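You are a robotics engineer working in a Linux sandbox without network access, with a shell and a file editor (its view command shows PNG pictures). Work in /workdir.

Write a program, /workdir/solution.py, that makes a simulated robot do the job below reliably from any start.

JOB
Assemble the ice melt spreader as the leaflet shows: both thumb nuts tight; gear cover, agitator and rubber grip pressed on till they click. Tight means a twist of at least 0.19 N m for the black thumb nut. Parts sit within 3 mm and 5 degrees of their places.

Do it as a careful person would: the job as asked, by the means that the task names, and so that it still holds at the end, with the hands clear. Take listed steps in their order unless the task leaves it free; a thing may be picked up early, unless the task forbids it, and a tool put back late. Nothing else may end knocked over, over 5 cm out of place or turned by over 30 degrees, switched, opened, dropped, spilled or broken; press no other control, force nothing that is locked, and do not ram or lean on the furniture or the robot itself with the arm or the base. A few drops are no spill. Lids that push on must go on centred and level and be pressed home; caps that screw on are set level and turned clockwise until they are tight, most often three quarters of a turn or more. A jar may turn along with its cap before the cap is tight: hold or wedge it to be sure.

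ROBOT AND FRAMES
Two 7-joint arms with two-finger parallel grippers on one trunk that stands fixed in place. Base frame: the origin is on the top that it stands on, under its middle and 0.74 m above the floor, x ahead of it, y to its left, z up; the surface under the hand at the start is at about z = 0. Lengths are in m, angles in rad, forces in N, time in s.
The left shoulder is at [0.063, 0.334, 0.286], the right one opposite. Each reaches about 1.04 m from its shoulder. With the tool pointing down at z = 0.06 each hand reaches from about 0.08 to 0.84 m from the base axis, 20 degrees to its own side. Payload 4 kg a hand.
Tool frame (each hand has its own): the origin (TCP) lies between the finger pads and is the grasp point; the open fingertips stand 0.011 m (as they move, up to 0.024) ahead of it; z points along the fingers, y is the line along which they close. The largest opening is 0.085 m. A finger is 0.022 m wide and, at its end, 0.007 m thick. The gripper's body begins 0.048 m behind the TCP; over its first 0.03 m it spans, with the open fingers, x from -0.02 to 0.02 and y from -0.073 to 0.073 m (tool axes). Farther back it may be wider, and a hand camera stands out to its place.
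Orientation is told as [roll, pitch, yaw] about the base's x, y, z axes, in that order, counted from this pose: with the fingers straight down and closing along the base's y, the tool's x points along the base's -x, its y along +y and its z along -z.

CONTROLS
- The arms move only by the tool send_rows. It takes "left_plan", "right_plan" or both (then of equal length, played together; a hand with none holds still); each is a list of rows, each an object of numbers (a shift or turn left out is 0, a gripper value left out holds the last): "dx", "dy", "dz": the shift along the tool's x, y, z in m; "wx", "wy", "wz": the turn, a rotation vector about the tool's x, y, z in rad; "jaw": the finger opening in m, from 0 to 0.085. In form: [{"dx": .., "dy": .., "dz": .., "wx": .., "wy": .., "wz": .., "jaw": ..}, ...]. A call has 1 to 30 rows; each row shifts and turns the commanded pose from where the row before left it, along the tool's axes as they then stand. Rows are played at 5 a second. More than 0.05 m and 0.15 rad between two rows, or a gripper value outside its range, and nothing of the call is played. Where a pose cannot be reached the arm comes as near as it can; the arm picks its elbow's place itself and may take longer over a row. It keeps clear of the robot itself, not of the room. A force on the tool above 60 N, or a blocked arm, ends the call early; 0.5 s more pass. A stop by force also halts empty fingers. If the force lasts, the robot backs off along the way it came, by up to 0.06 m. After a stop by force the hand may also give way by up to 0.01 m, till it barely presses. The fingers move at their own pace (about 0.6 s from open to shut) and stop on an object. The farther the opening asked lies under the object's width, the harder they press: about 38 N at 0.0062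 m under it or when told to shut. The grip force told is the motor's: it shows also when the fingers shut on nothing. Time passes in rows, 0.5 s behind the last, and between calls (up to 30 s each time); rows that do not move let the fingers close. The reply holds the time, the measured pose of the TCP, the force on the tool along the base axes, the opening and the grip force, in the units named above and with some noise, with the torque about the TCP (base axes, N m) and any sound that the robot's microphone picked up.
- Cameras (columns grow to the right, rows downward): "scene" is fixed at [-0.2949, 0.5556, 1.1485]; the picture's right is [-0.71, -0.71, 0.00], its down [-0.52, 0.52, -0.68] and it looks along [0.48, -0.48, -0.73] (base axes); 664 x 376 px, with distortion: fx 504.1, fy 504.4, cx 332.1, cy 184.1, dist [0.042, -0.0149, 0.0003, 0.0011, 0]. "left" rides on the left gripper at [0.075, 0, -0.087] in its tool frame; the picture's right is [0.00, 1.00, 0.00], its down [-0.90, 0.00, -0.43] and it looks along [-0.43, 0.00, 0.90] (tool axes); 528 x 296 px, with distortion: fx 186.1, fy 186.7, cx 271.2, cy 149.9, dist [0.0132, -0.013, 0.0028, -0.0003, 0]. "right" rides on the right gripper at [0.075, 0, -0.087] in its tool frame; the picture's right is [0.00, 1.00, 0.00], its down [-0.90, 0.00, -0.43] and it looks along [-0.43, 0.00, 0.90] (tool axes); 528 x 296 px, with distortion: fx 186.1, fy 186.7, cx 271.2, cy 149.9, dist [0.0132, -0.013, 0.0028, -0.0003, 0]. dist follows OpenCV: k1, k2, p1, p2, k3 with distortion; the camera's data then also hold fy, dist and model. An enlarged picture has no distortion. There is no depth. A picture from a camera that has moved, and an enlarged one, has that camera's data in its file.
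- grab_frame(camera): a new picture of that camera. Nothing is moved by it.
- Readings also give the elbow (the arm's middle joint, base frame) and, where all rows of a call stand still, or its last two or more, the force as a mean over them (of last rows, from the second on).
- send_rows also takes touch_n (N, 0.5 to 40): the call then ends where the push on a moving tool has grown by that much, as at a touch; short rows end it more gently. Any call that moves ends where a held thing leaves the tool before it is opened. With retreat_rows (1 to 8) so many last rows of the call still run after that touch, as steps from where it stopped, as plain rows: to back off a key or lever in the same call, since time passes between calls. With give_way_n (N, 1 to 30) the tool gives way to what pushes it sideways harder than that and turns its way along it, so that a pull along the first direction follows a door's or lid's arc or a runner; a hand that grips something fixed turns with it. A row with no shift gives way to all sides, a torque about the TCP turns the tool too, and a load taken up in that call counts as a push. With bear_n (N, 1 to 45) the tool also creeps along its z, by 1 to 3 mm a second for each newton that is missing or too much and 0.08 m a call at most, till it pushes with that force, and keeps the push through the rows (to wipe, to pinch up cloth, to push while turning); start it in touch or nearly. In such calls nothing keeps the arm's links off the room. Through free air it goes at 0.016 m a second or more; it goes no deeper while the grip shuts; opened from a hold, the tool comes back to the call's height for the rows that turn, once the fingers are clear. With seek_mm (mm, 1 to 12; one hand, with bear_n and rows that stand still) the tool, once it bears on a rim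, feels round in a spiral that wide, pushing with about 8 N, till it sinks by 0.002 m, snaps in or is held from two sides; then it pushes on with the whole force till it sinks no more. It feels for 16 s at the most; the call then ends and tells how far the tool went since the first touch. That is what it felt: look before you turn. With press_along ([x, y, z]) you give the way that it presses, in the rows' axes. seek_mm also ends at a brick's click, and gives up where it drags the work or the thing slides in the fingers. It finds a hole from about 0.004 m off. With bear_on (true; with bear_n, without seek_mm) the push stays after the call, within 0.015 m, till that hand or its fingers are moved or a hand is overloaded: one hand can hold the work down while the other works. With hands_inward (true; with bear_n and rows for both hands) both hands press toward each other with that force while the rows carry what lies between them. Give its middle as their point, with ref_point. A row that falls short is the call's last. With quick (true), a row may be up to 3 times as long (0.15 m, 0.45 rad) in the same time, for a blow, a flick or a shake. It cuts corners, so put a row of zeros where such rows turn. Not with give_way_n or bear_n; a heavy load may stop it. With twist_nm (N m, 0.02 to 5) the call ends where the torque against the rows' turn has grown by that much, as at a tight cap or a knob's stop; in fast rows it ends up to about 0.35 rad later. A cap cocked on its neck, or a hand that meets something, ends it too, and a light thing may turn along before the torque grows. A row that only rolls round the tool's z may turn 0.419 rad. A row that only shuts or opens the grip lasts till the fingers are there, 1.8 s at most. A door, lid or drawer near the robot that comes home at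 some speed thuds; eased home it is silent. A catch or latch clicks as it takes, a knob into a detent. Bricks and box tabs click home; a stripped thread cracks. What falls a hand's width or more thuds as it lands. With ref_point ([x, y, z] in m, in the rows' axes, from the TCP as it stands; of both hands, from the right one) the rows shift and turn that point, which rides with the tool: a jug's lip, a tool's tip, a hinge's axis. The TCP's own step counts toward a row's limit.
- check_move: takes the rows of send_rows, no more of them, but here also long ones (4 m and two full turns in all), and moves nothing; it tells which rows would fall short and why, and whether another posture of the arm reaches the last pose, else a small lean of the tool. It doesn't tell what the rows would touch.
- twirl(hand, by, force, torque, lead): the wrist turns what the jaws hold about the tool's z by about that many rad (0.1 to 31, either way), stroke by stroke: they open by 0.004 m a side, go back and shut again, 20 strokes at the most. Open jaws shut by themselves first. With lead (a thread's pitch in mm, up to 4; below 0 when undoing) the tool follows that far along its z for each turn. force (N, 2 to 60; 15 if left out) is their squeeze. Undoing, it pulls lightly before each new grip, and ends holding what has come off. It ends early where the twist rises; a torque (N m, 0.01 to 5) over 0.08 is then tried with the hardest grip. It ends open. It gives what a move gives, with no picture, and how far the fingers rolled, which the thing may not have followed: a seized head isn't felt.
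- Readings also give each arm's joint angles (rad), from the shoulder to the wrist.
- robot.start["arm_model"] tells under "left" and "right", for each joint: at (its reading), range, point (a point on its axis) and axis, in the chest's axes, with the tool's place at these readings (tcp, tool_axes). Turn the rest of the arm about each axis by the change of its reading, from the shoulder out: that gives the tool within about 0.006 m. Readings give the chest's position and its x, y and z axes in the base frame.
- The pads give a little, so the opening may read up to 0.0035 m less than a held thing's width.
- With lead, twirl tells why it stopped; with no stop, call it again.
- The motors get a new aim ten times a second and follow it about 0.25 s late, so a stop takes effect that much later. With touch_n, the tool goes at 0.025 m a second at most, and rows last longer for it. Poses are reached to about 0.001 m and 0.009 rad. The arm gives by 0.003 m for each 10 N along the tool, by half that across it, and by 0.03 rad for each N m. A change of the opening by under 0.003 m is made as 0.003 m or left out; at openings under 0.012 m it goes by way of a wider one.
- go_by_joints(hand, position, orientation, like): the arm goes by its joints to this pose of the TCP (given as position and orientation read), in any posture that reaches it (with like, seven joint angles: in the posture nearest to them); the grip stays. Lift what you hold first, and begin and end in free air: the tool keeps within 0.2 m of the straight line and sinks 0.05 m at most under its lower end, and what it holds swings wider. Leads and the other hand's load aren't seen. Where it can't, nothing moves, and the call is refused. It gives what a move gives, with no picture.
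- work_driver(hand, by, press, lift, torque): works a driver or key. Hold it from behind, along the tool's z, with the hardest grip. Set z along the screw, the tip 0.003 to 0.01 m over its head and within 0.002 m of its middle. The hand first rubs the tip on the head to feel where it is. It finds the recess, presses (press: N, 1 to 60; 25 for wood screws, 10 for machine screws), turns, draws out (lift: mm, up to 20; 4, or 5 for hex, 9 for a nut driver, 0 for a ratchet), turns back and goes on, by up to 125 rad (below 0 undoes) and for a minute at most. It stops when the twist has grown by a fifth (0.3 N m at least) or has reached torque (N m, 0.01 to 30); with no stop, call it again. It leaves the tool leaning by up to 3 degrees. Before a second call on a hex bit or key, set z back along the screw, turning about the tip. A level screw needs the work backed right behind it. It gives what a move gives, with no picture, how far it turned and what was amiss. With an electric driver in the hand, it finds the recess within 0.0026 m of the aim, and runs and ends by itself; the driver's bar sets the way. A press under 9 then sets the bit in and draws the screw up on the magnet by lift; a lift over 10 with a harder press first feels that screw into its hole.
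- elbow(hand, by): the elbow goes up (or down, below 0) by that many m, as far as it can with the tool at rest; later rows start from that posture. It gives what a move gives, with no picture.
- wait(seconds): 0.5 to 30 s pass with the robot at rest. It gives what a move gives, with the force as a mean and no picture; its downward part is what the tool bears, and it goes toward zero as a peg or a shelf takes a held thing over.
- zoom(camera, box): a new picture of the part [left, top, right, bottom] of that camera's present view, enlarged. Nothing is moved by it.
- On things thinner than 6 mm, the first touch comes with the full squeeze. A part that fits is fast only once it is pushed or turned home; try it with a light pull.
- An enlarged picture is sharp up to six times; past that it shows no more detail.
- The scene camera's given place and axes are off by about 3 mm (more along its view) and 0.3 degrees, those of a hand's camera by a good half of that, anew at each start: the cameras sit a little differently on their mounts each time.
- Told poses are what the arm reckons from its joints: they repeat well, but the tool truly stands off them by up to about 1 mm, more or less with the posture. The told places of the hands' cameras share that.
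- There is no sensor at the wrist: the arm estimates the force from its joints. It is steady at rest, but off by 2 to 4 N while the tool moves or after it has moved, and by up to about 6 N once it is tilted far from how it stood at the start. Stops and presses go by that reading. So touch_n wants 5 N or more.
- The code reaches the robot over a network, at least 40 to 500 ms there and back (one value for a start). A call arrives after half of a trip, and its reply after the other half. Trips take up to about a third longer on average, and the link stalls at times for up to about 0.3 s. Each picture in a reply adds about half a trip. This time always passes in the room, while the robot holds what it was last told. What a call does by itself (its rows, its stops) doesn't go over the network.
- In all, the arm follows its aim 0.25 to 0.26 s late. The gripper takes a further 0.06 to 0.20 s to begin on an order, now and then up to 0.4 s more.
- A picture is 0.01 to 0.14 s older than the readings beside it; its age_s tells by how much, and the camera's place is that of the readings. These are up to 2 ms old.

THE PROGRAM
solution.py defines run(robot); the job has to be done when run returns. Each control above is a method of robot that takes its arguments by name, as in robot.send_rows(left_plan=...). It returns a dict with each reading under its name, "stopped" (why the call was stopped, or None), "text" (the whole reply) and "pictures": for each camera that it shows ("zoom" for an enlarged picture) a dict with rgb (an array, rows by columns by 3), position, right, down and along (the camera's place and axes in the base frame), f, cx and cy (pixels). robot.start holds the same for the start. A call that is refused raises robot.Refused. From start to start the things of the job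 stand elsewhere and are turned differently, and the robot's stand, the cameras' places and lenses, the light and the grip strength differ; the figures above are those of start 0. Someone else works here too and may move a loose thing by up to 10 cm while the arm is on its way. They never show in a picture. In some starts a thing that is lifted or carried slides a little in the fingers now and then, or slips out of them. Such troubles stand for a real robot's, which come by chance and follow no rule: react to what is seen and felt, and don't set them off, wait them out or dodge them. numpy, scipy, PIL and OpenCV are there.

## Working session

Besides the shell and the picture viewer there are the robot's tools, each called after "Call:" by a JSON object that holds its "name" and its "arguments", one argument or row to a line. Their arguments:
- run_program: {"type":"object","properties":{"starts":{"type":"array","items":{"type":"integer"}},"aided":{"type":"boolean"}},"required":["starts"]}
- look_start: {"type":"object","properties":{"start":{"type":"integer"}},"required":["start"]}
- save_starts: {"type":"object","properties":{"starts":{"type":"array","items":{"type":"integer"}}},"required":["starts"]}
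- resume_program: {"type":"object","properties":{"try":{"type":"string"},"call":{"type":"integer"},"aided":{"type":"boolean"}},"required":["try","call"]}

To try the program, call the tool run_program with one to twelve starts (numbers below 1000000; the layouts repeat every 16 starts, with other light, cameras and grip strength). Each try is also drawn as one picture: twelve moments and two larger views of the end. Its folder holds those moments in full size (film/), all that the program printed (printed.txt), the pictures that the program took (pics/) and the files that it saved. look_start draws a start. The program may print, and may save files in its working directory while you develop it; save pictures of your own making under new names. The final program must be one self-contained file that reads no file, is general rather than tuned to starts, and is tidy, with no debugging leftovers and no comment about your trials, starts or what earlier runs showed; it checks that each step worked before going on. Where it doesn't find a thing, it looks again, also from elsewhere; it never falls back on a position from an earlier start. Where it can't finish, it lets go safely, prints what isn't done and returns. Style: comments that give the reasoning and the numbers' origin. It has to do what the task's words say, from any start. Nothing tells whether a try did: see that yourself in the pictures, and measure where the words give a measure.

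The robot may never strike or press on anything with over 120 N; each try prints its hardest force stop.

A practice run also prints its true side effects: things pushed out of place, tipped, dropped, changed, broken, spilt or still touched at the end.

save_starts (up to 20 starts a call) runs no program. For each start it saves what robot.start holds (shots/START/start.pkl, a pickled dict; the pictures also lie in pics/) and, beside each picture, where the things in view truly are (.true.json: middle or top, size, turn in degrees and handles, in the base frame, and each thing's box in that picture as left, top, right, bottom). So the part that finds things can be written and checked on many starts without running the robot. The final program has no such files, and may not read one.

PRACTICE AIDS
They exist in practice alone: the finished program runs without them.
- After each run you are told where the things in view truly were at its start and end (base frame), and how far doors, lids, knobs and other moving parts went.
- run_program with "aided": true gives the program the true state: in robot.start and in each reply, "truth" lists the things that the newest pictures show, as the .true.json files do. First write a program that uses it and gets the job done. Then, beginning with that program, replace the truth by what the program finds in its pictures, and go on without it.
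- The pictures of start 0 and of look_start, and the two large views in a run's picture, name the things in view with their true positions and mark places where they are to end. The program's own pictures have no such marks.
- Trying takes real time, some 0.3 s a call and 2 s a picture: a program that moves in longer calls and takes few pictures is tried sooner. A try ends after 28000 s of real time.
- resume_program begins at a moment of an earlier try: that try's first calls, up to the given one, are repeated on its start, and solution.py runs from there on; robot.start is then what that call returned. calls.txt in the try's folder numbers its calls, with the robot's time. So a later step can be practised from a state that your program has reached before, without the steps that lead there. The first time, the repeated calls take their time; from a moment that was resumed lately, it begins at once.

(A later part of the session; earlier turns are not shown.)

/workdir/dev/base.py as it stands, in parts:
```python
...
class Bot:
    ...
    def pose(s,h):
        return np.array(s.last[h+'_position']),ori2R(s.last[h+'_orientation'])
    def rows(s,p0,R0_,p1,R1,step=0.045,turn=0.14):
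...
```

View /tmp/a.png

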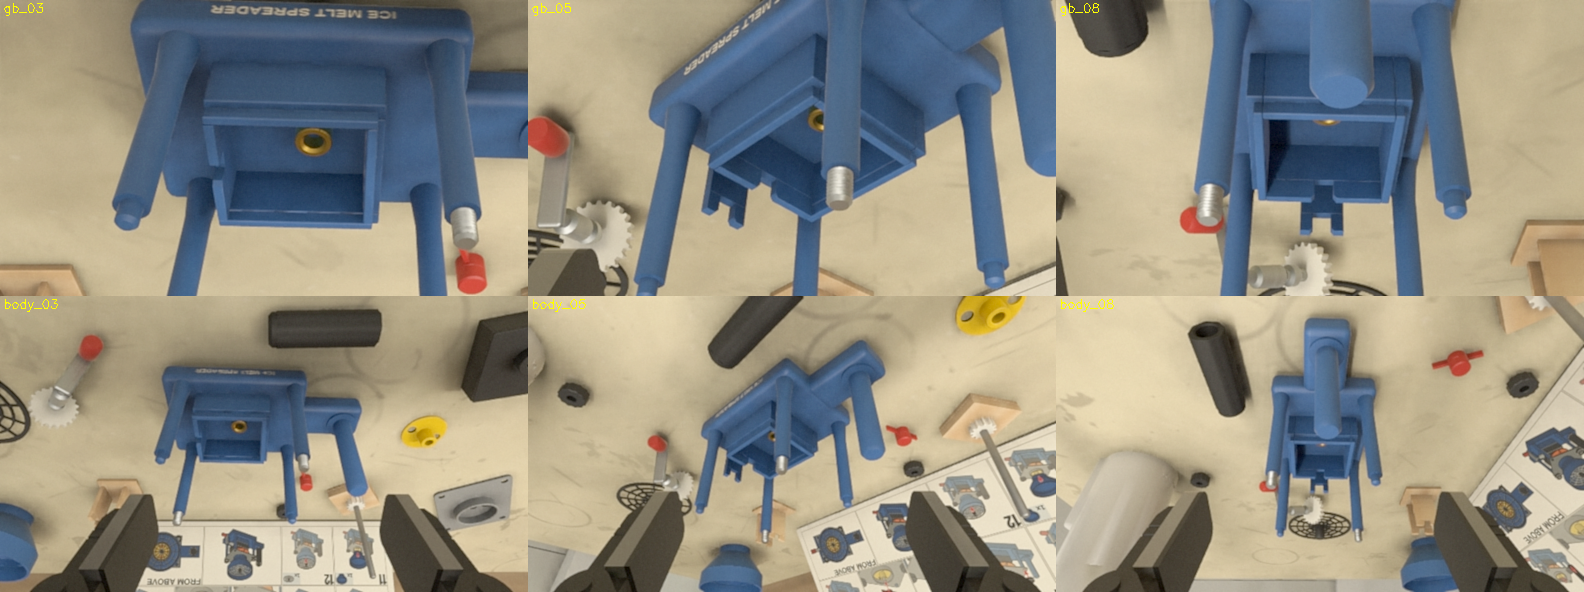

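View /tmp/b.png

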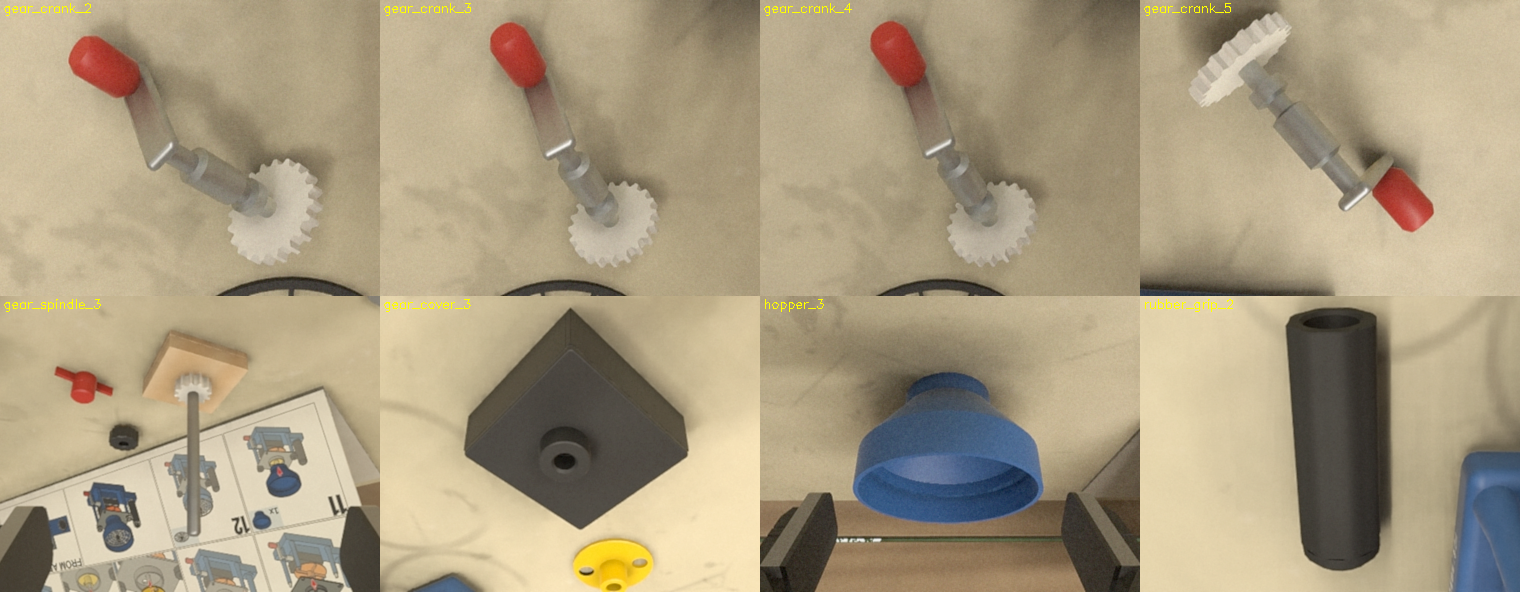

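```bash
cd /workdir; mkdir -p src; cat > src/a_geom.py <<'EOF'
import itertools

import cv2
import numpy as np
from scipy.spatial.transform import Rotation

MM = 0.001
DEG = np.pi / 180
UP = np.array([0.0, 0.0, 1.0])


# ---------------------------------------------------------------- poses
# A pose is a 4 x 4 matrix; lengths are in metres unless they are marked MM.

def pose(rotation=None, position=(0, 0, 0)):
    T = np.eye(4)
    if rotation is not None:
        T[:3, :3] = rotation
    T[:3, 3] = position
    return T


def shift(x=0.0, y=0.0, z=0.0):
    return pose(None, (x, y, z))


def turn(x=0.0, y=0.0, z=0.0):
    """The pose that turns by this rotation vector."""
    return pose(cv2.Rodrigues(np.array([x, y, z], float))[0])


def inv(T):
    return pose(T[:3, :3].T, -T[:3, :3].T @ T[:3, 3])


def apply(T, points):
    return np.asarray(points, float) @ T[:3, :3].T + T[:3, 3]


def rotvec(T):
    return Rotation.from_matrix(T[:3, :3]).as_rotvec()


def norm(v):
    return float(np.linalg.norm(v))


def unit(v):
    return v / (np.linalg.norm(v, axis=-1, keepdims=True) + 1e-12)


def wrap(angle, period=2 * np.pi):
    return (angle + period / 2) % period - period / 2


def heading(T):
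    """The direction of a pose's x axis, seen from above."""
    return float(np.arctan2(T[1, 0], T[0, 0]))


def lean(T):
    """The angle between a pose's z axis and the vertical."""
    return float(np.arccos(np.clip(T[2, 2], -1, 1)))


def upright(x, y, yaw=0.0, z=0.0):
    return shift(x, y, z) @ turn(z=yaw)


def nudge(T, twist, frame):
    """T, shifted along and turned about the axes of frame (three shifts, three turns)."""
    return frame @ shift(*twist[:3]) @ turn(*twist[3:]) @ inv(frame) @ T


def between(A, B, share):
    """The pose that lies this share of the way from A to B."""
    T = A @ turn(*(share * rotvec(inv(A) @ B)))
    T[:3, 3] = A[:3, 3] + share * (B[:3, 3] - A[:3, 3])
    return T


# ---------------------------------------------------------------- shapes

class Shape:
    """A rigid thing made of tubes along its z axis and of boxes, given in millimetres.

    The solids tell what the thing hides and what it fills; the edges are what is looked for
    in pictures."""

    def __init__(self, spacing=2.0):
        self.spacing = spacing
        self.tubes = np.zeros((0, 6))       # x, y, z0, z1, outer radius, inner radius
        self.boxes = np.zeros((0, 2, 3))    # lower and upper corner
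        self.points = np.zeros((0, 3))
        self.tangents = np.zeros((0, 3))
        self.rounds = []                    # round walls, whose outline depends on the viewpoint
        self.tags = []  # DEV

    def _edge(self, points, tangents):
        self.points = np.vstack([self.points, points * MM])
        self.tangents = np.vstack([self.tangents, unit(tangents)])

    def _along(self, length):
        count = max(2, int(length / self.spacing))
        return (np.arange(count) + 0.5) / count

    def line(self, a, b):
        a, b = np.array(a, float), np.array(b, float)
        share = self._along(norm(b - a))[:, None]
        self._edge(a + share * (b - a), np.tile(b - a, (len(share), 1)))
        self.tags += [('line', tuple(a), tuple(b))] * len(share)  # DEV
        return self

    def loop(self, x0, x1, y0, y1, z, trim=0.0):
        """A level rectangle of edges that leaves out its rounded corners."""
        for y in (y0, y1):
            self.line((x0 + trim, y, z), (x1 - trim, y, z))
        for x in (x0, x1):
            self.line((x, y0 + trim, z), (x, y1 - trim, z))
        return self

    def ring(self, r, z, at=(0, 0)):
        a = 2 * np.pi * self._along(max(2 * np.pi * r, 20 * self.spacing))
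        c, s = np.cos(a), np.sin(a)
        self._edge(np.c_[at[0] + r * c, at[1] + r * s, z + 0 * a], np.c_[-s, c, 0 * a])
        self.tags += [('ring', r, z, at)] * len(a)  # DEV
        return self

    def tube(self, r, z0, z1, at=(0, 0), hole=0.0, top=None, wall=True):
        """A cylinder or, with another radius at the top, a cone; a cone is filled with slices."""
        top = r if top is None else top
        levels = np.linspace(0, 1, 2 + int(abs(top - r) / 3))
        for lo, hi in zip(levels, levels[1:]):
            outer = r + (top - r) * (lo if top > r else hi)
            inner = hole and hole + outer - r
            row = [*at, z0 + lo * (z1 - z0), z0 + hi * (z1 - z0), outer, inner]
            self.tubes = np.vstack([self.tubes, np.array(row) * MM])
        if wall:
            self.rounds.append((np.array(at) * MM, z0 * MM, z1 * MM, r * MM, top * MM, self._along(z1 - z0)))
        return self

    def box(self, x0, x1, y0, y1, z0, z1):
        corners = np.sort([[x0, y0, z0], [x1, y1, z1]], axis=0) * MM
        self.boxes = np.concatenate([self.boxes, corners[None]])
        return self

    def edges(self, eye):
        """Edge points and their directions for a viewer at eye, all in the shape's own frame."""
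        points, tangents = [self.points], [self.tangents]
        self.last_tags = list(self.tags)  # DEV
        for at, z0, z1, r0, r1, share in self.rounds:
            d = eye[:2] - at
            reach = r0 + (r1 - r0) * (eye[2] - z0) / (z1 - z0)
            if abs(reach) > 0.95 * norm(d):
                continue
            for side in (-1, 1):
                a = np.arctan2(d[1], d[0]) + side * np.arccos(reach / norm(d))
                out = np.array([np.cos(a), np.sin(a)])
                lo, hi = np.r_[at + r0 * out, z0], np.r_[at + r1 * out, z1]
                points.append(lo + share[:, None] * (hi - lo))
                tangents.append(np.tile(unit(hi - lo), (len(share), 1)))
                self.last_tags += [('wall', round(r0 / MM, 2), round(z0 / MM, 1), round(z1 / MM, 1), tuple(np.round(at / MM, 1)))] * len(share)  # DEV
        return np.vstack(points), np.vstack(tangents)

    def hides(self, points, eye, grow=-0.4 * MM):
        """Which lines of sight from points to eye pass through the solids, grown by so much."""
        p, d = points[:, None, :], (eye - points)[:, None, :] + 1e-12
        hidden = np.zeros(len(points), bool)
        if len(self.boxes):
            a, b = (self.boxes[:, 0] - grow - p) / d, (self.boxes[:, 1] + grow - p) / d
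            enter, leave = np.minimum(a, b).max(2), np.maximum(a, b).min(2)
            hidden |= (np.maximum(enter, 0) < np.minimum(leave, 1)).any(1)
        if len(self.tubes):
            x, y, z0, z1, outer, inner = self.tubes.T
            a, b = (z0 - grow - p[..., 2]) / d[..., 2], (z1 + grow - p[..., 2]) / d[..., 2]
            enter, leave = np.maximum(np.minimum(a, b), 0), np.minimum(np.maximum(a, b), 1)
            px, py, dx, dy = p[..., 0] - x, p[..., 1] - y, d[..., 0], d[..., 1]

            def radius(t):
                return np.hypot(px + t * dx, py + t * dy)

            nearest = np.clip(-(px * dx + py * dy) / (dx * dx + dy * dy), enter, leave)
            farthest = np.maximum(radius(enter), radius(leave))
            hidden |= ((enter < leave) & (radius(nearest) < outer + grow)
                       & ((farthest > inner - grow) | (inner == 0))).any(1)
        return hidden

    def distance(self, points):
        """How far points lie from the solids (zero inside them)."""
        p = points[:, None, :]
        best = np.full(len(points), np.inf)
        if len(self.boxes):
            out = np.maximum(np.maximum(self.boxes[:, 0] - p, p - self.boxes[:, 1]), 0)
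            best = np.sqrt((out * out).sum(2).min(1))
        if len(self.tubes):
            x, y, z0, z1, outer, inner = self.tubes.T
            r = np.hypot(p[..., 0] - x, p[..., 1] - y)
            across = np.maximum(np.maximum(r - outer, inner - r), 0)
            along = np.maximum(np.maximum(z0 - p[..., 2], p[..., 2] - z1), 0)
            best = np.minimum(best, np.hypot(across, along).min(1))
        return best
EOF
cat > src/c_vision.py <<'EOF'


# ---------------------------------------------------------------- fitting shapes to pictures

class View:
    """One picture, with the pose of its camera (x right, y down, z ahead)."""

    def __init__(self, picture, mount=np.eye(4), screens=()):
        axes = np.array([picture['right'], picture['down'], picture['along']], float).T
        self.told = pose(Rotation.from_matrix(axes).as_matrix(), picture['position'])
        self.pose = self.told @ mount
        self.screens = list(screens)        # (shape, pose) of the hand, and of what it holds
        self.rgb = np.ascontiguousarray(picture['rgb'])
        self.f = float(picture['f'])
        self.centre = np.array([picture['cx'], picture['cy']], float)
        if 'dist' in picture:
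            own = np.array([[self.f, 0, self.centre[0]], [0, picture['fy'], self.centre[1]], [0, 0, 1]])
            plain = np.array([[self.f, 0, self.centre[0]], [0, self.f, self.centre[1]], [0, 0, 1]])
            maps = cv2.initUndistortRectifyMap(own, np.array(picture['dist'], float), None, plain,
                                               self.rgb.shape[1::-1], cv2.CV_32FC1)
            self.rgb = cv2.remap(self.rgb, *maps, cv2.INTER_LINEAR, borderMode=cv2.BORDER_REPLICATE)
        self.size = np.array(self.rgb.shape[1::-1])
        # The square root gives edges on black parts a fair weight beside those on bright ones.
        self.tone = cv2.GaussianBlur(np.sqrt(self.rgb.astype(np.float32) / 255), (0, 0), 0.8)
        self._slopes = {}

    @property
    def eye(self):
        return self.pose[:3, 3]

    def project(self, points):
        local = (points - self.eye) @ self.pose[:3, :3]
        return self.centre + self.f * local[..., :2] / np.maximum(local[..., 2:], 1e-3)

    def pixel(self, point):
        """The width of a pixel at this point."""
        return max((point - self.eye) @ self.pose[:3, 2], 0.02) / self.f

    def on_level(self, pixels, z):
        """Where the rays through pixels meet the level z."""
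        rays = np.c_[(np.atleast_2d(pixels) - self.centre) / self.f, np.ones(len(np.atleast_2d(pixels)))]
        rays = rays @ self.pose[:3, :3].T
        return self.eye + rays * (z - self.eye[2]) / np.minimum(rays[:, 2:], -1e-3)

    def inside(self, pixels, border=3):
        return ((pixels >= border) & (pixels <= self.size - 1 - border)).all(-1)

    def clear(self, points, others=()):
        """Which points lie in the picture with neither the hand nor other things before them."""
        seen = self.inside(self.project(points))
        for shape, T in [*self.screens, *others]:
            back = inv(T)
            seen[seen] = ~shape.hides(apply(back, points[seen]), apply(back, self.eye), 0.7 * MM)
        return seen

    def edges(self, shape, T, others=()):
        """The shape's visible edge points (own frame), their pixels and their normals in the picture."""
        eye = apply(inv(T), self.eye)
        points, tangents = shape.edges(eye)
        world = apply(T, points)
        pixels = self.project(world)
        run = self.project(apply(T, points + 0.1 * MM * tangents)) - pixels
        # An edge that runs along the line of sight has no direction in the picture.
        seen = np.linalg.norm(run, axis=1) > 0.25 * 0.1 * MM / self.pixel(T[:3, 3])
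        seen &= self.clear(world, others)
        seen[seen] = ~shape.hides(points[seen], eye)
        self.last_tags = [t for t, s in zip(shape.last_tags, seen) if s]  # DEV
        run = unit(run[seen])
        return points[seen], pixels[seen], np.c_[-run[:, 1], run[:, 0]]

    def slopes(self, blur):
        """For eight directions, how much each pixel looks like an edge (0 to 1), spread by blur pixels."""
        blur = round(2 ** (round(2 * np.log2(max(blur, 0.7))) / 2), 2)
        if blur not in self._slopes:
            gx, gy = (cv2.Sobel(self.tone, -1, *order, scale=1 / 8) for order in ((1, 0), (0, 1)))
            maps = []
            for a in np.arange(8) * np.pi / 8:
                across = np.linalg.norm(gx * np.cos(a) + gy * np.sin(a), axis=2)
                lengthwise = np.linalg.norm(gy * np.cos(a) - gx * np.sin(a), axis=2)
                strength = np.maximum(across - 1.5 * lengthwise, 0).astype(np.float32)
                strength = strength / (strength + 2 * EDGE_FLOOR)
                maps.append(cv2.GaussianBlur(strength, (0, 0), blur))
            self._slopes[blur] = np.array(maps)
        return self._slopes[blur]

    def nearest_edges(self, pixels, normals, reach):
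        """Along each normal: the offset in pixels of the likeliest edge within reach, and its strength."""
        steps = np.arange(-np.ceil(2 * reach) - 2, np.ceil(2 * reach) + 3) / 2
        profile = 0
        for side in (-1.5, 0, 1.5):
            at = (pixels + side * normals[:, ::-1] * (1, -1))[:, None] + steps[:, None] * normals[:, None]
            profile = profile + cv2.remap(self.tone, at.astype(np.float32), None, cv2.INTER_LINEAR,
                                          borderMode=cv2.BORDER_REPLICATE) / 3
        slope = np.linalg.norm(profile[:, 2:] - profile[:, :-2], axis=2)
        before, here, after = slope[:, :-2], slope[:, 1:-1], slope[:, 2:]
        steps = steps[2:-2]
        merit = (here >= before) * (here > after) * here / (here + 3 * EDGE_FLOOR)
        merit = merit * np.exp(-(steps / reach) ** 2)
        best = np.arange(len(pixels)), merit.argmax(1)
        bend = np.minimum(before[best] - 2 * here[best] + after[best], -1e-6)
        offset = steps[best[1]] + np.clip(0.25 * (before[best] - after[best]) / bend, -0.25, 0.25)
        return offset, here[best] * (merit[best] > 0)


EDGE_FLOOR = 0.008      # tone step per pixel that the cameras' grain alone does not reach


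def twist_rows(view, world, normals, frame):
    """How far each point moves along its normal in the picture for a small twist about frame."""
    local = (world - view.eye) @ view.pose[:3, :3]
    pull = np.c_[normals, -(normals * local[:, :2]).sum(1) / local[:, 2]] * view.f / local[:, 2:]
    pull = pull @ view.pose[:3, :3].T
    return np.c_[pull @ frame[:3, :3], np.cross(world - frame[:3, 3], pull) @ frame[:3, :3]]


def matches(view, shape, T, reach, others=()):
    """Edge points (base frame), normals, offsets to the edges found and weights, within reach metres."""
    points, pixels, normals = view.edges(shape, T, others)
    if len(points) == 0:
        return points, normals, np.zeros(0), np.zeros(0)
    reach = max(reach / view.pixel(T[:3, 3]), 1.5)
    offset, strength = view.nearest_edges(pixels, normals, reach)
    weight = (strength > EDGE_FLOOR) * strength / (strength + 3 * EDGE_FLOOR) / (1 + (2.5 * offset / reach) ** 2)
    return apply(T, points), normals, offset, weight


def refine(views, shape, T, freedom, frame=None, others=(), reach=2 * MM):
    """The pose near T at which the shape's edges lie on those in the views.

    freedom tells how far the thing may be off in each of the six ways of frame (by default the
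    base axes, set at the thing); 0 locks a way."""
    frame = shift(*T[:3, 3]) if frame is None else frame
    freedom = np.array(freedom, float)
    twist, start = np.zeros(6), T
    for step in np.geomspace(reach, min(reach, 0.6 * MM), 6).tolist() + [min(reach, 0.6 * MM)] * 2:
        lhs, rhs = np.eye(6), -twist
        for view in views:
            world, normals, offset, weight = matches(view, shape, T, step, others)
            rows = twist_rows(view, world, normals, frame) * freedom
            lhs = lhs + rows.T @ (rows * weight[:, None])
            rhs = rhs + rows.T @ (offset * weight)
        twist = twist + np.linalg.solve(lhs, rhs)
        T = nudge(start, twist * freedom, frame)
    return T


def support(views, shape, T, others=()):
    """The share of the shape's visible edge points that have an edge right on them, and their number."""
    good = total = 0
    for view in views:
        _, _, offset, weight = matches(view, shape, T, 1.0 * MM, others)
        good += np.sum((weight > 0) & (np.abs(offset) < max(1.0, 0.5 * MM / view.pixel(T[:3, 3]))))
        total += len(offset)
    return good / max(total, 1), total


def sweep(views, shape, guesses, shifts, step, others=(), keep=3):
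    """The best few poses among all guesses, each tried with all shifts (spaced by about step)."""
    found = []
    for T in guesses:
        score, count = np.zeros(len(shifts)), 0
        for view in views:
            points, _, normals = view.edges(shape, T, others)
            few = slice(None, None, 1 + len(points) // 250)
            points, normals = apply(T, points[few]), normals[few]
            way = np.round(np.arctan2(normals[:, 1], normals[:, 0]) / (np.pi / 8)).astype(int) % 8
            pixels = np.round(view.project(points[None] + shifts[:, None])).astype(int)
            pixels = np.clip(pixels, 0, view.size - 1)
            score += view.slopes(0.5 * step / view.pixel(T[:3, 3]))[way, pixels[..., 1], pixels[..., 0]].sum(1)
            count += len(points)
        found.append((score.max() / (count + 20), shift(*shifts[score.argmax()]) @ T))
    found.sort(key=lambda entry: -entry[0])
    return [T for _, T in found[:keep]]


def grid(radius, step, axes=np.eye(3)[:2]):
    """Shifts along the axes, spaced by step, within radius."""
    ticks = np.arange(-int(radius / step), int(radius / step) + 1) * step
    shifts = np.array(list(itertools.product(ticks, repeat=len(axes)))) @ np.array(axes)
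    return shifts[np.linalg.norm(shifts, axis=1) <= radius * 1.001]
EOF
cat > src/b_parts.py <<'EOF'


# ---------------------------------------------------------------- the parts
POSTS = [(-52, -40), (-52, 40), (52, -40), (52, 40)]
STUDS = [(-52, -40), (52, 40)]
GRIP_POST = (-102, 0)


def body_shape():
    s = Shape(2.5)
    s.box(-64, 72, -50, 50, 0, 20).box(-124, -64, -20, 20, 0, 20)
    for y in (-50, 50):
        s.line((-56, y, 17), (64, y, 17))
    s.line((72, -42, 17), (72, 42, 17))
    for y in (-20, 20):
        s.line((-116, y, 17), (-68, y, 17))
    s.line((-124, -13, 17), (-124, 13, 17))
    for at in POSTS:
        s.tube(6, 45, 106, at).tube(6.5, 20, 45, at, wall=False).ring(6, 106, at)
        top = 121 if at in STUDS else 114
        s.tube(4, 106, top, at).ring(3.5, top, at)
    s.tube(10, 26, 112, GRIP_POST).ring(9, 114, GRIP_POST)
    s.box(-28, -24, -30, 30, 20, 50).box(36, 40, -30, 30, 20, 50).box(-28, 40, -30, -26, 20, 50).box(-28, 40, 26, 30, 20, 50)
    s.loop(-24, 36, -26, 26, 50).loop(-28, 40, -30, 30, 50)
    s.box(64, 68, -10, 10, 20, 50)
    for y in (-1,1):
        s.loop(64,68,4.5*y,10*y,56)
    s.tube(7.5, 20, 28, hole=4.5).ring(7.5, 28).ring(5, 28)
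    return s
EOF
cat > dev/lib.py <<'EOF'
import pickle,glob,sys,os
for _f in sorted(glob.glob('/workdir/src/[a-y]_*.py')): exec(compile(open(_f).read(),_f,'exec'))
def load(f,mount=np.eye(4)):
    v=View(pickle.load(open(f,'rb')),mount); v.name=os.path.basename(f)[:-4]
    tool=v.told@inv(CAMERA_DEV)
    v.screens=[(FING_DEV,tool)]
    return v
CAMERA_DEV=pose(np.array([[0,1,0],[-0.9022,0,-0.4314],[-0.4314,0,0.9022]]).T,(0.075,0,-0.087))
FING_DEV=Shape().box(-13,13,41,56,-30,13).box(-13,13,-56,-41,-30,13).box(-20,20,-75,75,-130,-48).box(-20,20,35,75,-50,-20).box(-20,20,-75,-35,-50,-20)
def draw(v,items,others=(),k=2,g=0.7):
    im=cv2.resize((255*(v.rgb[:,:,::-1]/255.)**g).astype(np.uint8),None,fx=k,fy=k,interpolation=cv2.INTER_CUBIC)
    for sh,T in items:
        p,px,n=v.edges(sh,T,others)
        if len(p)==0: continue
        off,st=v.nearest_edges(px,n,2.5)
        for q,o,s in zip(px,off,st):
            good=s>EDGE_FLOOR and abs(o)<max(1,0.5*MM/v.pixel(T[:3,3]))
            cv2.circle(im,tuple(np.round(((q+0.5)*k-0.5)*16).astype(int)),int(16*0.6*k**0.5),(0,255,0) if good else (0,0,255),-1,cv2.LINE_AA,4)
    return im
def sheet(ims,cols,out='/tmp/a.png'):
    ims=list(ims)
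    while len(ims)%cols: ims.append(ims[0]*0)
    cv2.imwrite(out,np.vstack([np.hstack(ims[i:i+cols]) for i in range(0,len(ims),cols)]))
def bundle(views,shape,T,mount=np.eye(4),reaches=(3,3,2,2,1.5,1,1,.7,.7,.6),free=(.02,.02,0,0,0,.2)):
    fr=np.r_[free,[.003]*3,[.005]*3]
    m=np.zeros(6)
    for r in reaches:
        A=np.eye(12);b=np.r_[np.zeros(6),-m]
        for v in views:
            v.pose=v.told@mount
            w,n,o,wt=matches(v,shape,T,r*MM)
            J=np.c_[twist_rows(v,w,n,shift(*T[:3,3])),-twist_rows(v,w,n,v.pose)]*fr
            A+=J.T@(J*wt[:,None]); b+=J.T@(o*wt)
        d=np.linalg.solve(A,b); m+=d[6:]; d=d*fr
        T=nudge(T,d[:6],shift(*T[:3,3])); mount=mount@shift(*d[6:9])@turn(*d[9:])
    for v in views: v.pose=v.told@mount
    return T,mount
def measure(views,shape,T,reach=1.5,others=()):
    acc={}
    for v in views:
        w,n,o,wt=matches(v,shape,T,reach*MM,others)
        if len(w)==0: continue
        J=twist_rows(v,w,n,T)[:,:3]*MM; P=apply(inv(T),w)/MM
        for t,j,oo,ww,p in zip(v.last_tags,J,o,wt,P):
            if t[0]!='line':
                rad=unit(np.r_[p[:2]-np.array(t[-1]),0]); j=np.r_[j,j@rad]
            acc.setdefault(t,[]).append((j,oo,ww))
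    for t,l in acc.items():
        J=np.array([a[0] for a in l]);o=np.array([a[1] for a in l]);w0=np.array([a[2] for a in l]);w=w0
        for i in range(5):
            d=np.linalg.solve(J.T@(J*w[:,None])+np.eye(J.shape[1])*.5,J.T@(o*w)); w=w0/(1+((o-J@d)/.7)**2)
        f=lambda x:'('+','.join('%g'%round(float(a),1) for a in np.ravel(x))+')'
        print(t[0],' '.join(f(a) for a in t[1:]),'d',' '.join('%.1f'%a for a in d),'n',len(l),'ok %.2f'%np.mean((w0>0)&(abs(o-J@d)<1)))
EOF
cat > dev/t1.py <<'EOF'
exec(open('/workdir/dev/lib.py').read())
V=[load(f) for f in sorted(glob.glob('/workdir/runs/006_start16/body_??.pkl')+glob.glob('/workdir/runs/006_start16/gb_??.pkl'))]
S=body_shape()
T=upright(0.309,-0.196,-92*DEG)@shift(0.026,0,0)
T,m=bundle(V,S,T)
print(T[:3,3],heading(T)/DEG,m[:3,3]*1000,rotvec(m)/DEG,support(V,S,T))
measure(V,S,T,2.5)
pickle.dump(m,open('/tmp/mL.pkl','wb'))
sheet([draw(V[i],[(S,T)],k=1.5) for i in (11,14,16,3)],2)
EOF
python3 dev/t1.py
```

```text
[ 0.30862849 -0.22214519  0.        ] -92.00490903252799 [-1.27853947  1.28903422  1.74950465] [0.26638808 0.01624131 0.43884614] (np.float64(0.4826919090720652), 14473)
line (-56,-50,17) (64,-50,17) d 0.0 0.0 -1.2 n 667 ok 0.63
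line (-56,50,17) (64,50,17) d 0.0 0.1 0.0 n 261 ok 0.58
line (-116,-20,17) (-68,-20,17) d 0.0 -0.0 -1.0 n 195 ok 0.25
line (-116,20,17) (-68,20,17) d -0.0 0.3 0.9 n 120 ok 0.94
ring (6) (106) (-52,-40) d -0.1 0.4 0.1 -0.0 n 333 ok 0.37
ring (3.5) (121) (-52,-40) d -0.2 0.3 0.3 0.0 n 406 ok 0.54
ring (6) (106) (-52,40) d -0.1 0.3 -0.1 0.1 n 313 ok 0.39
ring (3.5) (114) (-52,40) d 0.1 0.0 -0.1 0.1 n 380 ok 0.28
ring (6) (106) (52,-40) d -0.2 -0.0 0.6 -0.1 n 282 ok 0.51
ring (3.5) (114) (52,-40) d -0.3 0.0 0.8 0.1 n 315 ok 0.70
ring (6) (106) (52,40) d 0.2 0.1 -0.1 0.0 n 239 ok 0.50
ring (3.5) (121) (52,40) d -0.0 0.0 0.2 -0.4 n 228 ok 0.78
ring (9) (114) (-102,0) d -0.0 0.1 -0.1 0.1 n 320 ok 0.28
line (-24,-26,50) (36,-26,50) d 0.0 0.0 0.4 n 528 ok 0.44
line (-24,26,50) (36,26,50) d 0.0 0.7 -0.9 n 514 ok 0.46
line (-24,-26,50) (-24,26,50) d 0.2 -0.0 0.5 n 400 ok 0.34
line (36,-26,50) (36,26,50) d 0.3 0.0 -0.1 n 440 ok 0.37
line (-28,-30,50) (40,-30,50) d -0.0 -0.0 0.9 n 594 ok 0.41
line (-28,30,50) (40,30,50) d 0.0 -1.3 2.0 n 581 ok 0.46
line (-28,-30,50) (-28,30,50) d -0.3 0.0 0.1 n 480 ok 0.45
line (40,-30,50) (40,30,50) d 0.2 -0.0 0.6 n 520 ok 0.47
line (64,-4.5,56) (68,-4.5,56) d -0.0 -0.2 -0.7 n 40 ok 0.42
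line (64,-10,56) (68,-10,56) d -0.0 -0.5 -1.0 n 40 ok 0.62
line (64,-4.5,56) (64,-10,56) d 0.7 0.0 -0.2 n 40 ok 0.65
line (68,-4.5,56) (68,-10,56) d 0.8 0.0 0.1 n 40 ok 0.53
line (64,4.5,56) (68,4.5,56) d -0.0 0.1 -0.1 n 40 ok 0.38
line (64,10,56) (68,10,56) d 0.0 0.5 -1.0 n 40 ok 0.70
line (64,4.5,56) (64,10,56) d 0.7 -0.0 -0.3 n 40 ok 0.75
line (68,4.5,56) (68,10,56) d 1.1 -0.0 -0.1 n 40 ok 0.65
ring (7.5) (28) (0,0) d -0.1 -0.0 -0.0 0.0 n 378 ok 0.49
ring (5) (28) (0,0) d -0.1 0.1 0.3 0.2 n 378 ok 0.48
wall (6) (45) (106) (-52,-40) d -0.4 0.8 -0.0 -0.2 n 862 ok 0.69
wall (4) (106) (121) (-52,-40) d -0.2 0.1 -0.0 0.1 n 230 ok 0.48
wall (6) (45) (106) (-52,40) d -0.0 0.7 0.0 -0.2 n 860 ok 0.77
wall (4) (106) (114) (-52,40) d 0.1 -0.2 -0.0 0.4 n 114 ok 0.39
wall (6) (45) (106) (52,-40) d -0.5 0.1 0.0 -0.2 n 1009 ok 0.76
wall (4) (106) (114) (52,-40) d -0.1 -0.0 -0.0 0.3 n 101 ok 0.48
wall (6) (45) (106) (52,40) d 0.1 0.2 -0.0 -0.2 n 957 ok 0.89
wall (4) (106) (121) (52,40) d 0.0 0.0 -0.0 -0.0 n 154 ok 0.60
wall (10) (26) (112) (-102,0) d -0.0 -0.0 -0.0 -0.0 n 773 ok 0.37
wall (7.5) (20) (28) (0,0) d -0.5 0.4 -0.0 -0.5 n 98 ok 0.57
line (72,-42,17) (72,42,17) d -0.3 0.0 0.0 n 57 ok 0.79
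line (-124,-13,17) (-124,13,17) d -0.4 -0.0 1.0 n 66 ok 0.47
```

View /tmp/a.png

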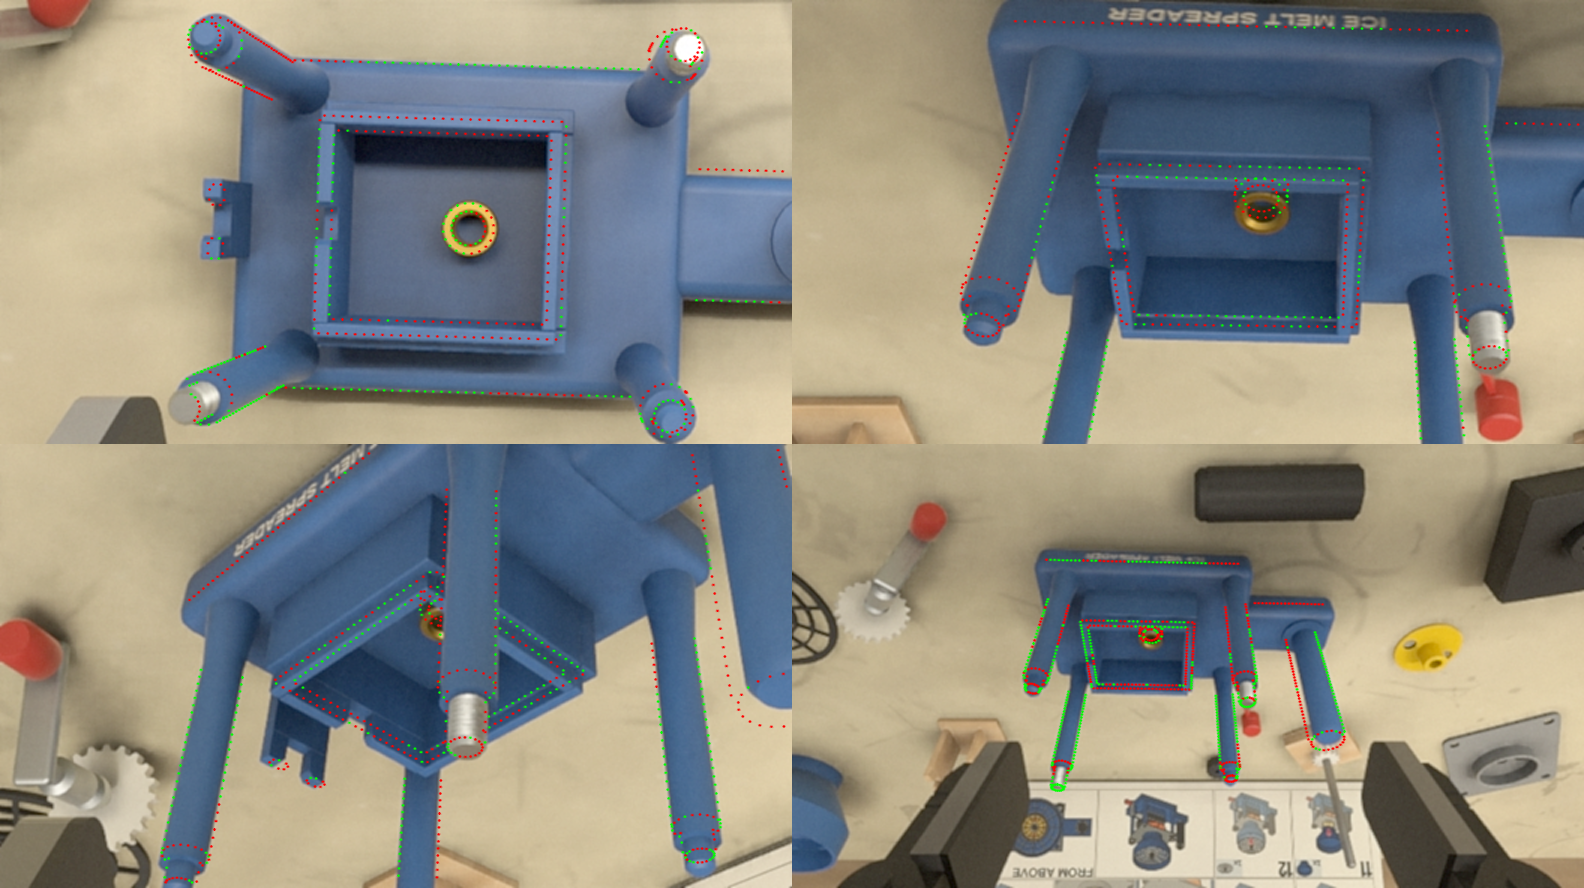

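```bash
cd /workdir; cat >> dev/lib.py <<'EOF'
from scipy import ndimage
def score_pts(views,T,P,Tn,occ=None,blur=0.8):
    """P (K,N,3) candidates in the shape frame (mm); Tn (N,3)"""
    tot=np.zeros(len(P));cnt=0
    mid=P[len(P)//2]*MM
    for v in views:
        w=apply(T,mid); seen=v.clear(w)
        if occ is not None: seen&=~occ.hides(mid,apply(inv(T),v.eye),-2.5*MM)
        if not seen.any(): continue
        run=v.project(apply(T,mid+1e-4*Tn))-v.project(w); way=np.round((np.arctan2(run[:,1],run[:,0])+np.pi/2)/(np.pi/8)).astype(int)%8
        px=v.project(apply(T,P[:,seen]*MM)); S=v.slopes(blur)
        tot+=ndimage.map_coordinates(S,[np.broadcast_to(way[seen],px.shape[:2]),px[...,1],px[...,0]],order=1).sum(1); cnt+=seen.sum()
    return tot/max(cnt,1)
def peaks(sc,axes,n=4,label=''):
    sc=sc.reshape([len(a) for a in axes]); mx=ndimage.maximum_filter(sc,5)
    idx=np.argwhere(sc==mx); idx=sorted(idx,key=lambda i:-sc[tuple(i)])[:n]
    print(label,' | '.join(','.join('%.1f'%a[k] for a,k in zip(axes,i))+' :%.2f'%sc[tuple(i)] for i in idx))
def scan_ring(views,T,at,rs,zs,occ=None,n=4):
    rs=np.arange(*rs,0.2);zs=np.arange(*zs,0.25);a=np.linspace(0,2*np.pi,40,endpoint=False)
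    P=np.array([np.c_[at[0]+r*np.cos(a),at[1]+r*np.sin(a),z+0*a] for r in rs for z in zs])
    peaks(score_pts(views,T,P,np.c_[-np.sin(a),np.cos(a),0*a],occ),[rs,zs],n,'ring%s r,z'%(at,))
def scan_line(views,T,axis,span,us,ws,occ=None,n=4):
    us=np.arange(*us,0.25);ws=np.arange(*ws,0.25);s=np.linspace(*span,15);o=[i for i in range(3) if i!=axis]
    P=np.zeros((len(us),len(ws),15,3));P[...,axis]=s;P[...,o[0]]=us[:,None,None];P[...,o[1]]=ws[None,:,None]
    Tn=np.zeros((15,3));Tn[:,axis]=1
    peaks(score_pts(views,T,P.reshape(-1,15,3),Tn,occ),[us,ws],n,'line along %s %s '%('xyz'[axis],span)+','.join('xyz'[i] for i in o))
def scan_wall(views,T,z0,z1,xs,ys,rs,n=1):
    xs=np.arange(*xs,0.25);ys=np.arange(*ys,0.25);rs=np.arange(*rs,0.2);tot=0
    G=np.array(list(itertools.product(xs,ys,rs)))
    for v in views:
        e=apply(inv(T),v.eye)/MM; d=e[:2]-G[:,:2]; a0=np.arctan2(d[:,1],d[:,0]); da=np.arccos(np.clip(G[:,2]/np.linalg.norm(d,axis=1),0,1))
        zz=np.linspace(z0,z1,6);P=np.zeros((len(G),12,3))
        for k,sg in enumerate((-1,1)):
            P[:,k*6:k*6+6,0]=(G[:,0]+G[:,2]*np.cos(a0+sg*da))[:,None];P[:,k*6:k*6+6,1]=(G[:,1]+G[:,2]*np.sin(a0+sg*da))[:,None];P[:,k*6:k*6+6,2]=zz
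        tot=tot+score_pts([v],T,P,np.tile(UP,(12,1)))
    peaks(tot/len(views),[xs,ys,rs],n,'wall z %g..%g x,y,r'%(z0,z1))
EOF
cat > dev/t1.py <<'EOF'
exec(open('/workdir/dev/lib.py').read())
V=[load(f) for f in sorted(glob.glob('/workdir/runs/006_start16/body_??.pkl')+glob.glob('/workdir/runs/006_start16/gb_??.pkl'))]
S=body_shape()
T=upright(0.309,-0.196,-92*DEG)@shift(0.026,0,0)
for at in POSTS: scan_wall(V,T,55,100,(at[0]-4,at[0]+4),(at[1]-4,at[1]+4),(5,7))
scan_wall(V,T,35,100,(-110,-98),(-3,3),(8,12))
scan_ring(V,T,(0,0),(4,9),(24,38))
EOF
python3 dev/t1.py
```

```text
wall z 55..100 x,y,r -53.0,-37.2,5.8 :0.51
wall z 55..100 x,y,r -53.2,42.8,5.6 :0.60
wall z 55..100 x,y,r 51.5,-38.0,5.6 :0.65
wall z 55..100 x,y,r 51.8,42.5,5.6 :0.78
wall z 35..100 x,y,r -105.5,2.5,8.8 :0.34
ring(0, 0) r,z 6.6,35.2 :0.52
```

```bash
cd /workdir; cat > dev/t1.py <<'EOF'
exec(open('/workdir/dev/lib.py').read())
V=[load(f) for f in sorted(glob.glob('/workdir/runs/006_start16/body_??.pkl')+glob.glob('/workdir/runs/006_start16/gb_??.pkl'))]
S=Shape(2.5)
for at in POSTS: S.tube(5.6,55,106,at)
for at in STUDS: S.tube(4,110,121,at).ring(3.5,122,at)
S.tube(9,35,105,(-104,0)).ring(7,35)
T=upright(0.309,-0.196,-92*DEG)@shift(0.025,0.002,0)
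T,m=bundle(V,S,T,reaches=(4,4,3,3,2,2,1.5,1,1,1,1))
print(T[:3,3],heading(T)/DEG,m[:3,3]*1000,rotvec(m)/DEG,support(V,S,T))
measure(V,S,T,2)
B=body_shape()
for at in POSTS: scan_ring(V,T,at,(2,7),(102,125))
scan_ring(V,T,(-104,0),(6,11),(102,125))
scan_ring(V,T,(-104,0),(9,16),(15,35))
scan_ring(V,T,(0,0),(3,9),(24,38))
for sg in (1,-1): scan_line(V,T,0,(-20,32),sorted((sg*22,sg*36)),(18,60),n=7)
scan_line(V,T,1,(-22,22),(-34,-20),(18,60),n=7)
scan_line(V,T,1,(8,24),(30,48),(18,60),n=7)
scan_line(V,T,1,(5.5,9),(60,74),(45,64),n=5)
scan_line(V,T,1,(-3,3),(60,74),(40,54),n=5)
scan_line(V,T,1,(-3,3),(32,46),(38,54),n=5)
for sg in (1,-1): scan_line(V,T,0,(-40,40),sorted((sg*44,sg*54)),(-2,26),n=4)
for sg in (1,-1): scan_line(V,T,0,(-115,-70),sorted((sg*14,sg*24)),(-2,26),n=4)
scan_line(V,T,1,(-30,30),(66,78),(-2,26))
scan_line(V,T,1,(-10,10),(-130,-118),(-2,26))
scan_line(V,T,1,(24,42),(-70,-58),(-2,26))
pickle.dump((T,m),open('/tmp/mL.pkl','wb'))
EOF
python3 dev/t1.py
```

```text
[ 0.30959386 -0.22204984  0.        ] -91.31008973008625 [-3.9475358   0.81004889  1.83696663] [ 0.10364352  0.47711431 -0.74673744] (np.float64(0.7809101892871526), 4966)
ring (3.5) (122) (-52,-40) d -0.0 -0.0 0.2 -0.2 n 405 ok 0.57
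ring (7) (35) (0,0) d -0.3 0.1 0.1 0.6 n 420 ok 0.79
wall (5.6) (55) (106) (-52,-40) d -0.1 0.1 0.0 0.2 n 726 ok 0.87
wall (5.6) (55) (106) (-52,40) d -0.0 -0.1 -0.0 0.1 n 728 ok 0.94
wall (5.6) (55) (106) (52,-40) d -0.1 -0.0 0.0 0.2 n 831 ok 0.87
wall (5.6) (55) (106) (52,40) d -0.1 0.1 -0.0 0.1 n 782 ok 0.93
wall (4) (110) (121) (-52,-40) d 0.0 0.1 0.0 0.0 n 152 ok 0.76
wall (4) (110) (121) (52,40) d -0.1 -0.1 0.0 0.0 n 88 ok 0.73
wall (9) (35) (105) (-104,0) d 0.1 -0.0 -0.0 -0.2 n 624 ok 0.86
ring (3.5) (122) (52,40) d -0.2 0.0 -0.2 -0.4 n 210 ok 0.84
ring(-52, -40) r,z 3.0,122.2 :0.47 | 4.0,110.5 :0.40 | 5.8,110.2 :0.32 | 6.2,103.5 :0.21
ring(-52, 40) r,z 3.8,116.5 :0.49 | 5.8,109.8 :0.40 | 2.4,118.0 :0.36 | 2.8,123.8 :0.18
ring(52, -40) r,z 3.8,116.2 :0.41 | 5.8,109.8 :0.38 | 2.2,104.2 :0.13 | 6.8,124.8 :0.07
ring(52, 40) r,z 3.8,109.5 :0.36 | 2.8,122.0 :0.36 | 5.6,110.0 :0.35 | 2.2,115.2 :0.19
ring(-104, 0) r,z 7.0,111.2 :0.55 | 7.2,124.8 :0.15 | 9.8,122.8 :0.14
ring(-104, 0) r,z 15.8,25.2 :0.28 | 9.0,27.2 :0.25 | 9.0,15.2 :0.16
ring(0, 0) r,z 7.8,35.0 :0.67 | 4.6,33.2 :0.61
line along x (-20, 32) y,z 31.0,55.2 :0.76 | 27.0,55.5 :0.74 | 33.2,53.0 :0.68 | 32.5,44.8 :0.61 | 32.2,46.0 :0.61 | 27.0,49.0 :0.55 | 29.5,43.8 :0.46
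line along x (-20, 32) y,z -27.0,55.8 :0.82 | -28.0,45.0 :0.57 | -26.0,41.2 :0.52 | -30.8,55.2 :0.52 | -30.2,59.5 :0.49 | -26.8,27.8 :0.42 | -27.5,23.0 :0.42
line along y (-22, 22) x,z -22.5,56.0 :0.75 | -26.2,55.8 :0.63 | -22.5,52.2 :0.61 | -22.2,50.2 :0.61 | -22.5,45.5 :0.51 | -26.0,49.5 :0.49 | -26.0,59.8 :0.49
line along y (8, 24) x,z 35.5,55.8 :0.77 | 39.8,55.8 :0.69 | 40.5,51.8 :0.60 | 35.5,25.5 :0.55 | 38.8,22.0 :0.43 | 37.8,44.0 :0.37 | 34.2,46.8 :0.36
line along y (5.5, 9) x,z 70.5,56.0 :0.59 | 65.2,56.0 :0.45 | 60.0,61.5 :0.21 | 60.0,59.8 :0.19 | 68.0,45.0 :0.17
line along y (-3, 3) x,z 65.2,45.8 :0.62 | 70.2,45.8 :0.62 | 71.0,41.5 :0.50 | 63.5,51.0 :0.44 | 60.0,51.5 :0.38
line along y (-3, 3) x,z 35.2,46.0 :0.60 | 39.2,41.8 :0.45 | 39.2,46.8 :0.41 | 42.5,38.0 :0.33 | 43.8,40.8 :0.32
line along x (-40, 40) y,z 50.0,20.5 :0.56 | 53.8,14.0 :0.50 | 51.2,1.8 :0.40 | 44.0,18.2 :0.40
line along x (-40, 40) y,z -49.8,18.2 :0.66 | -48.2,2.8 :0.47 | -47.2,-1.2 :0.46 | -45.0,25.8 :0.46
line along x (-115, -70) y,z 19.0,20.0 :0.63 | 23.8,10.8 :0.60 | 19.2,-1.2 :0.35
line along x (-115, -70) y,z -19.2,8.2 :0.65 | -18.5,21.0 :0.63
line along y (-30, 30) x,z 70.8,21.0 :0.45 | 66.0,25.0 :0.35 | 75.2,3.5 :0.29 | 77.8,0.8 :0.29
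line along y (-10, 10) x,z -123.5,21.0 :0.65 | -125.8,13.8 :0.64 | -127.8,7.2 :0.54 | -120.0,25.8 :0.47
line along y (24, 42) x,z -63.8,21.2 :0.58 | -65.2,11.0 :0.48 | -59.2,25.0 :0.38
```

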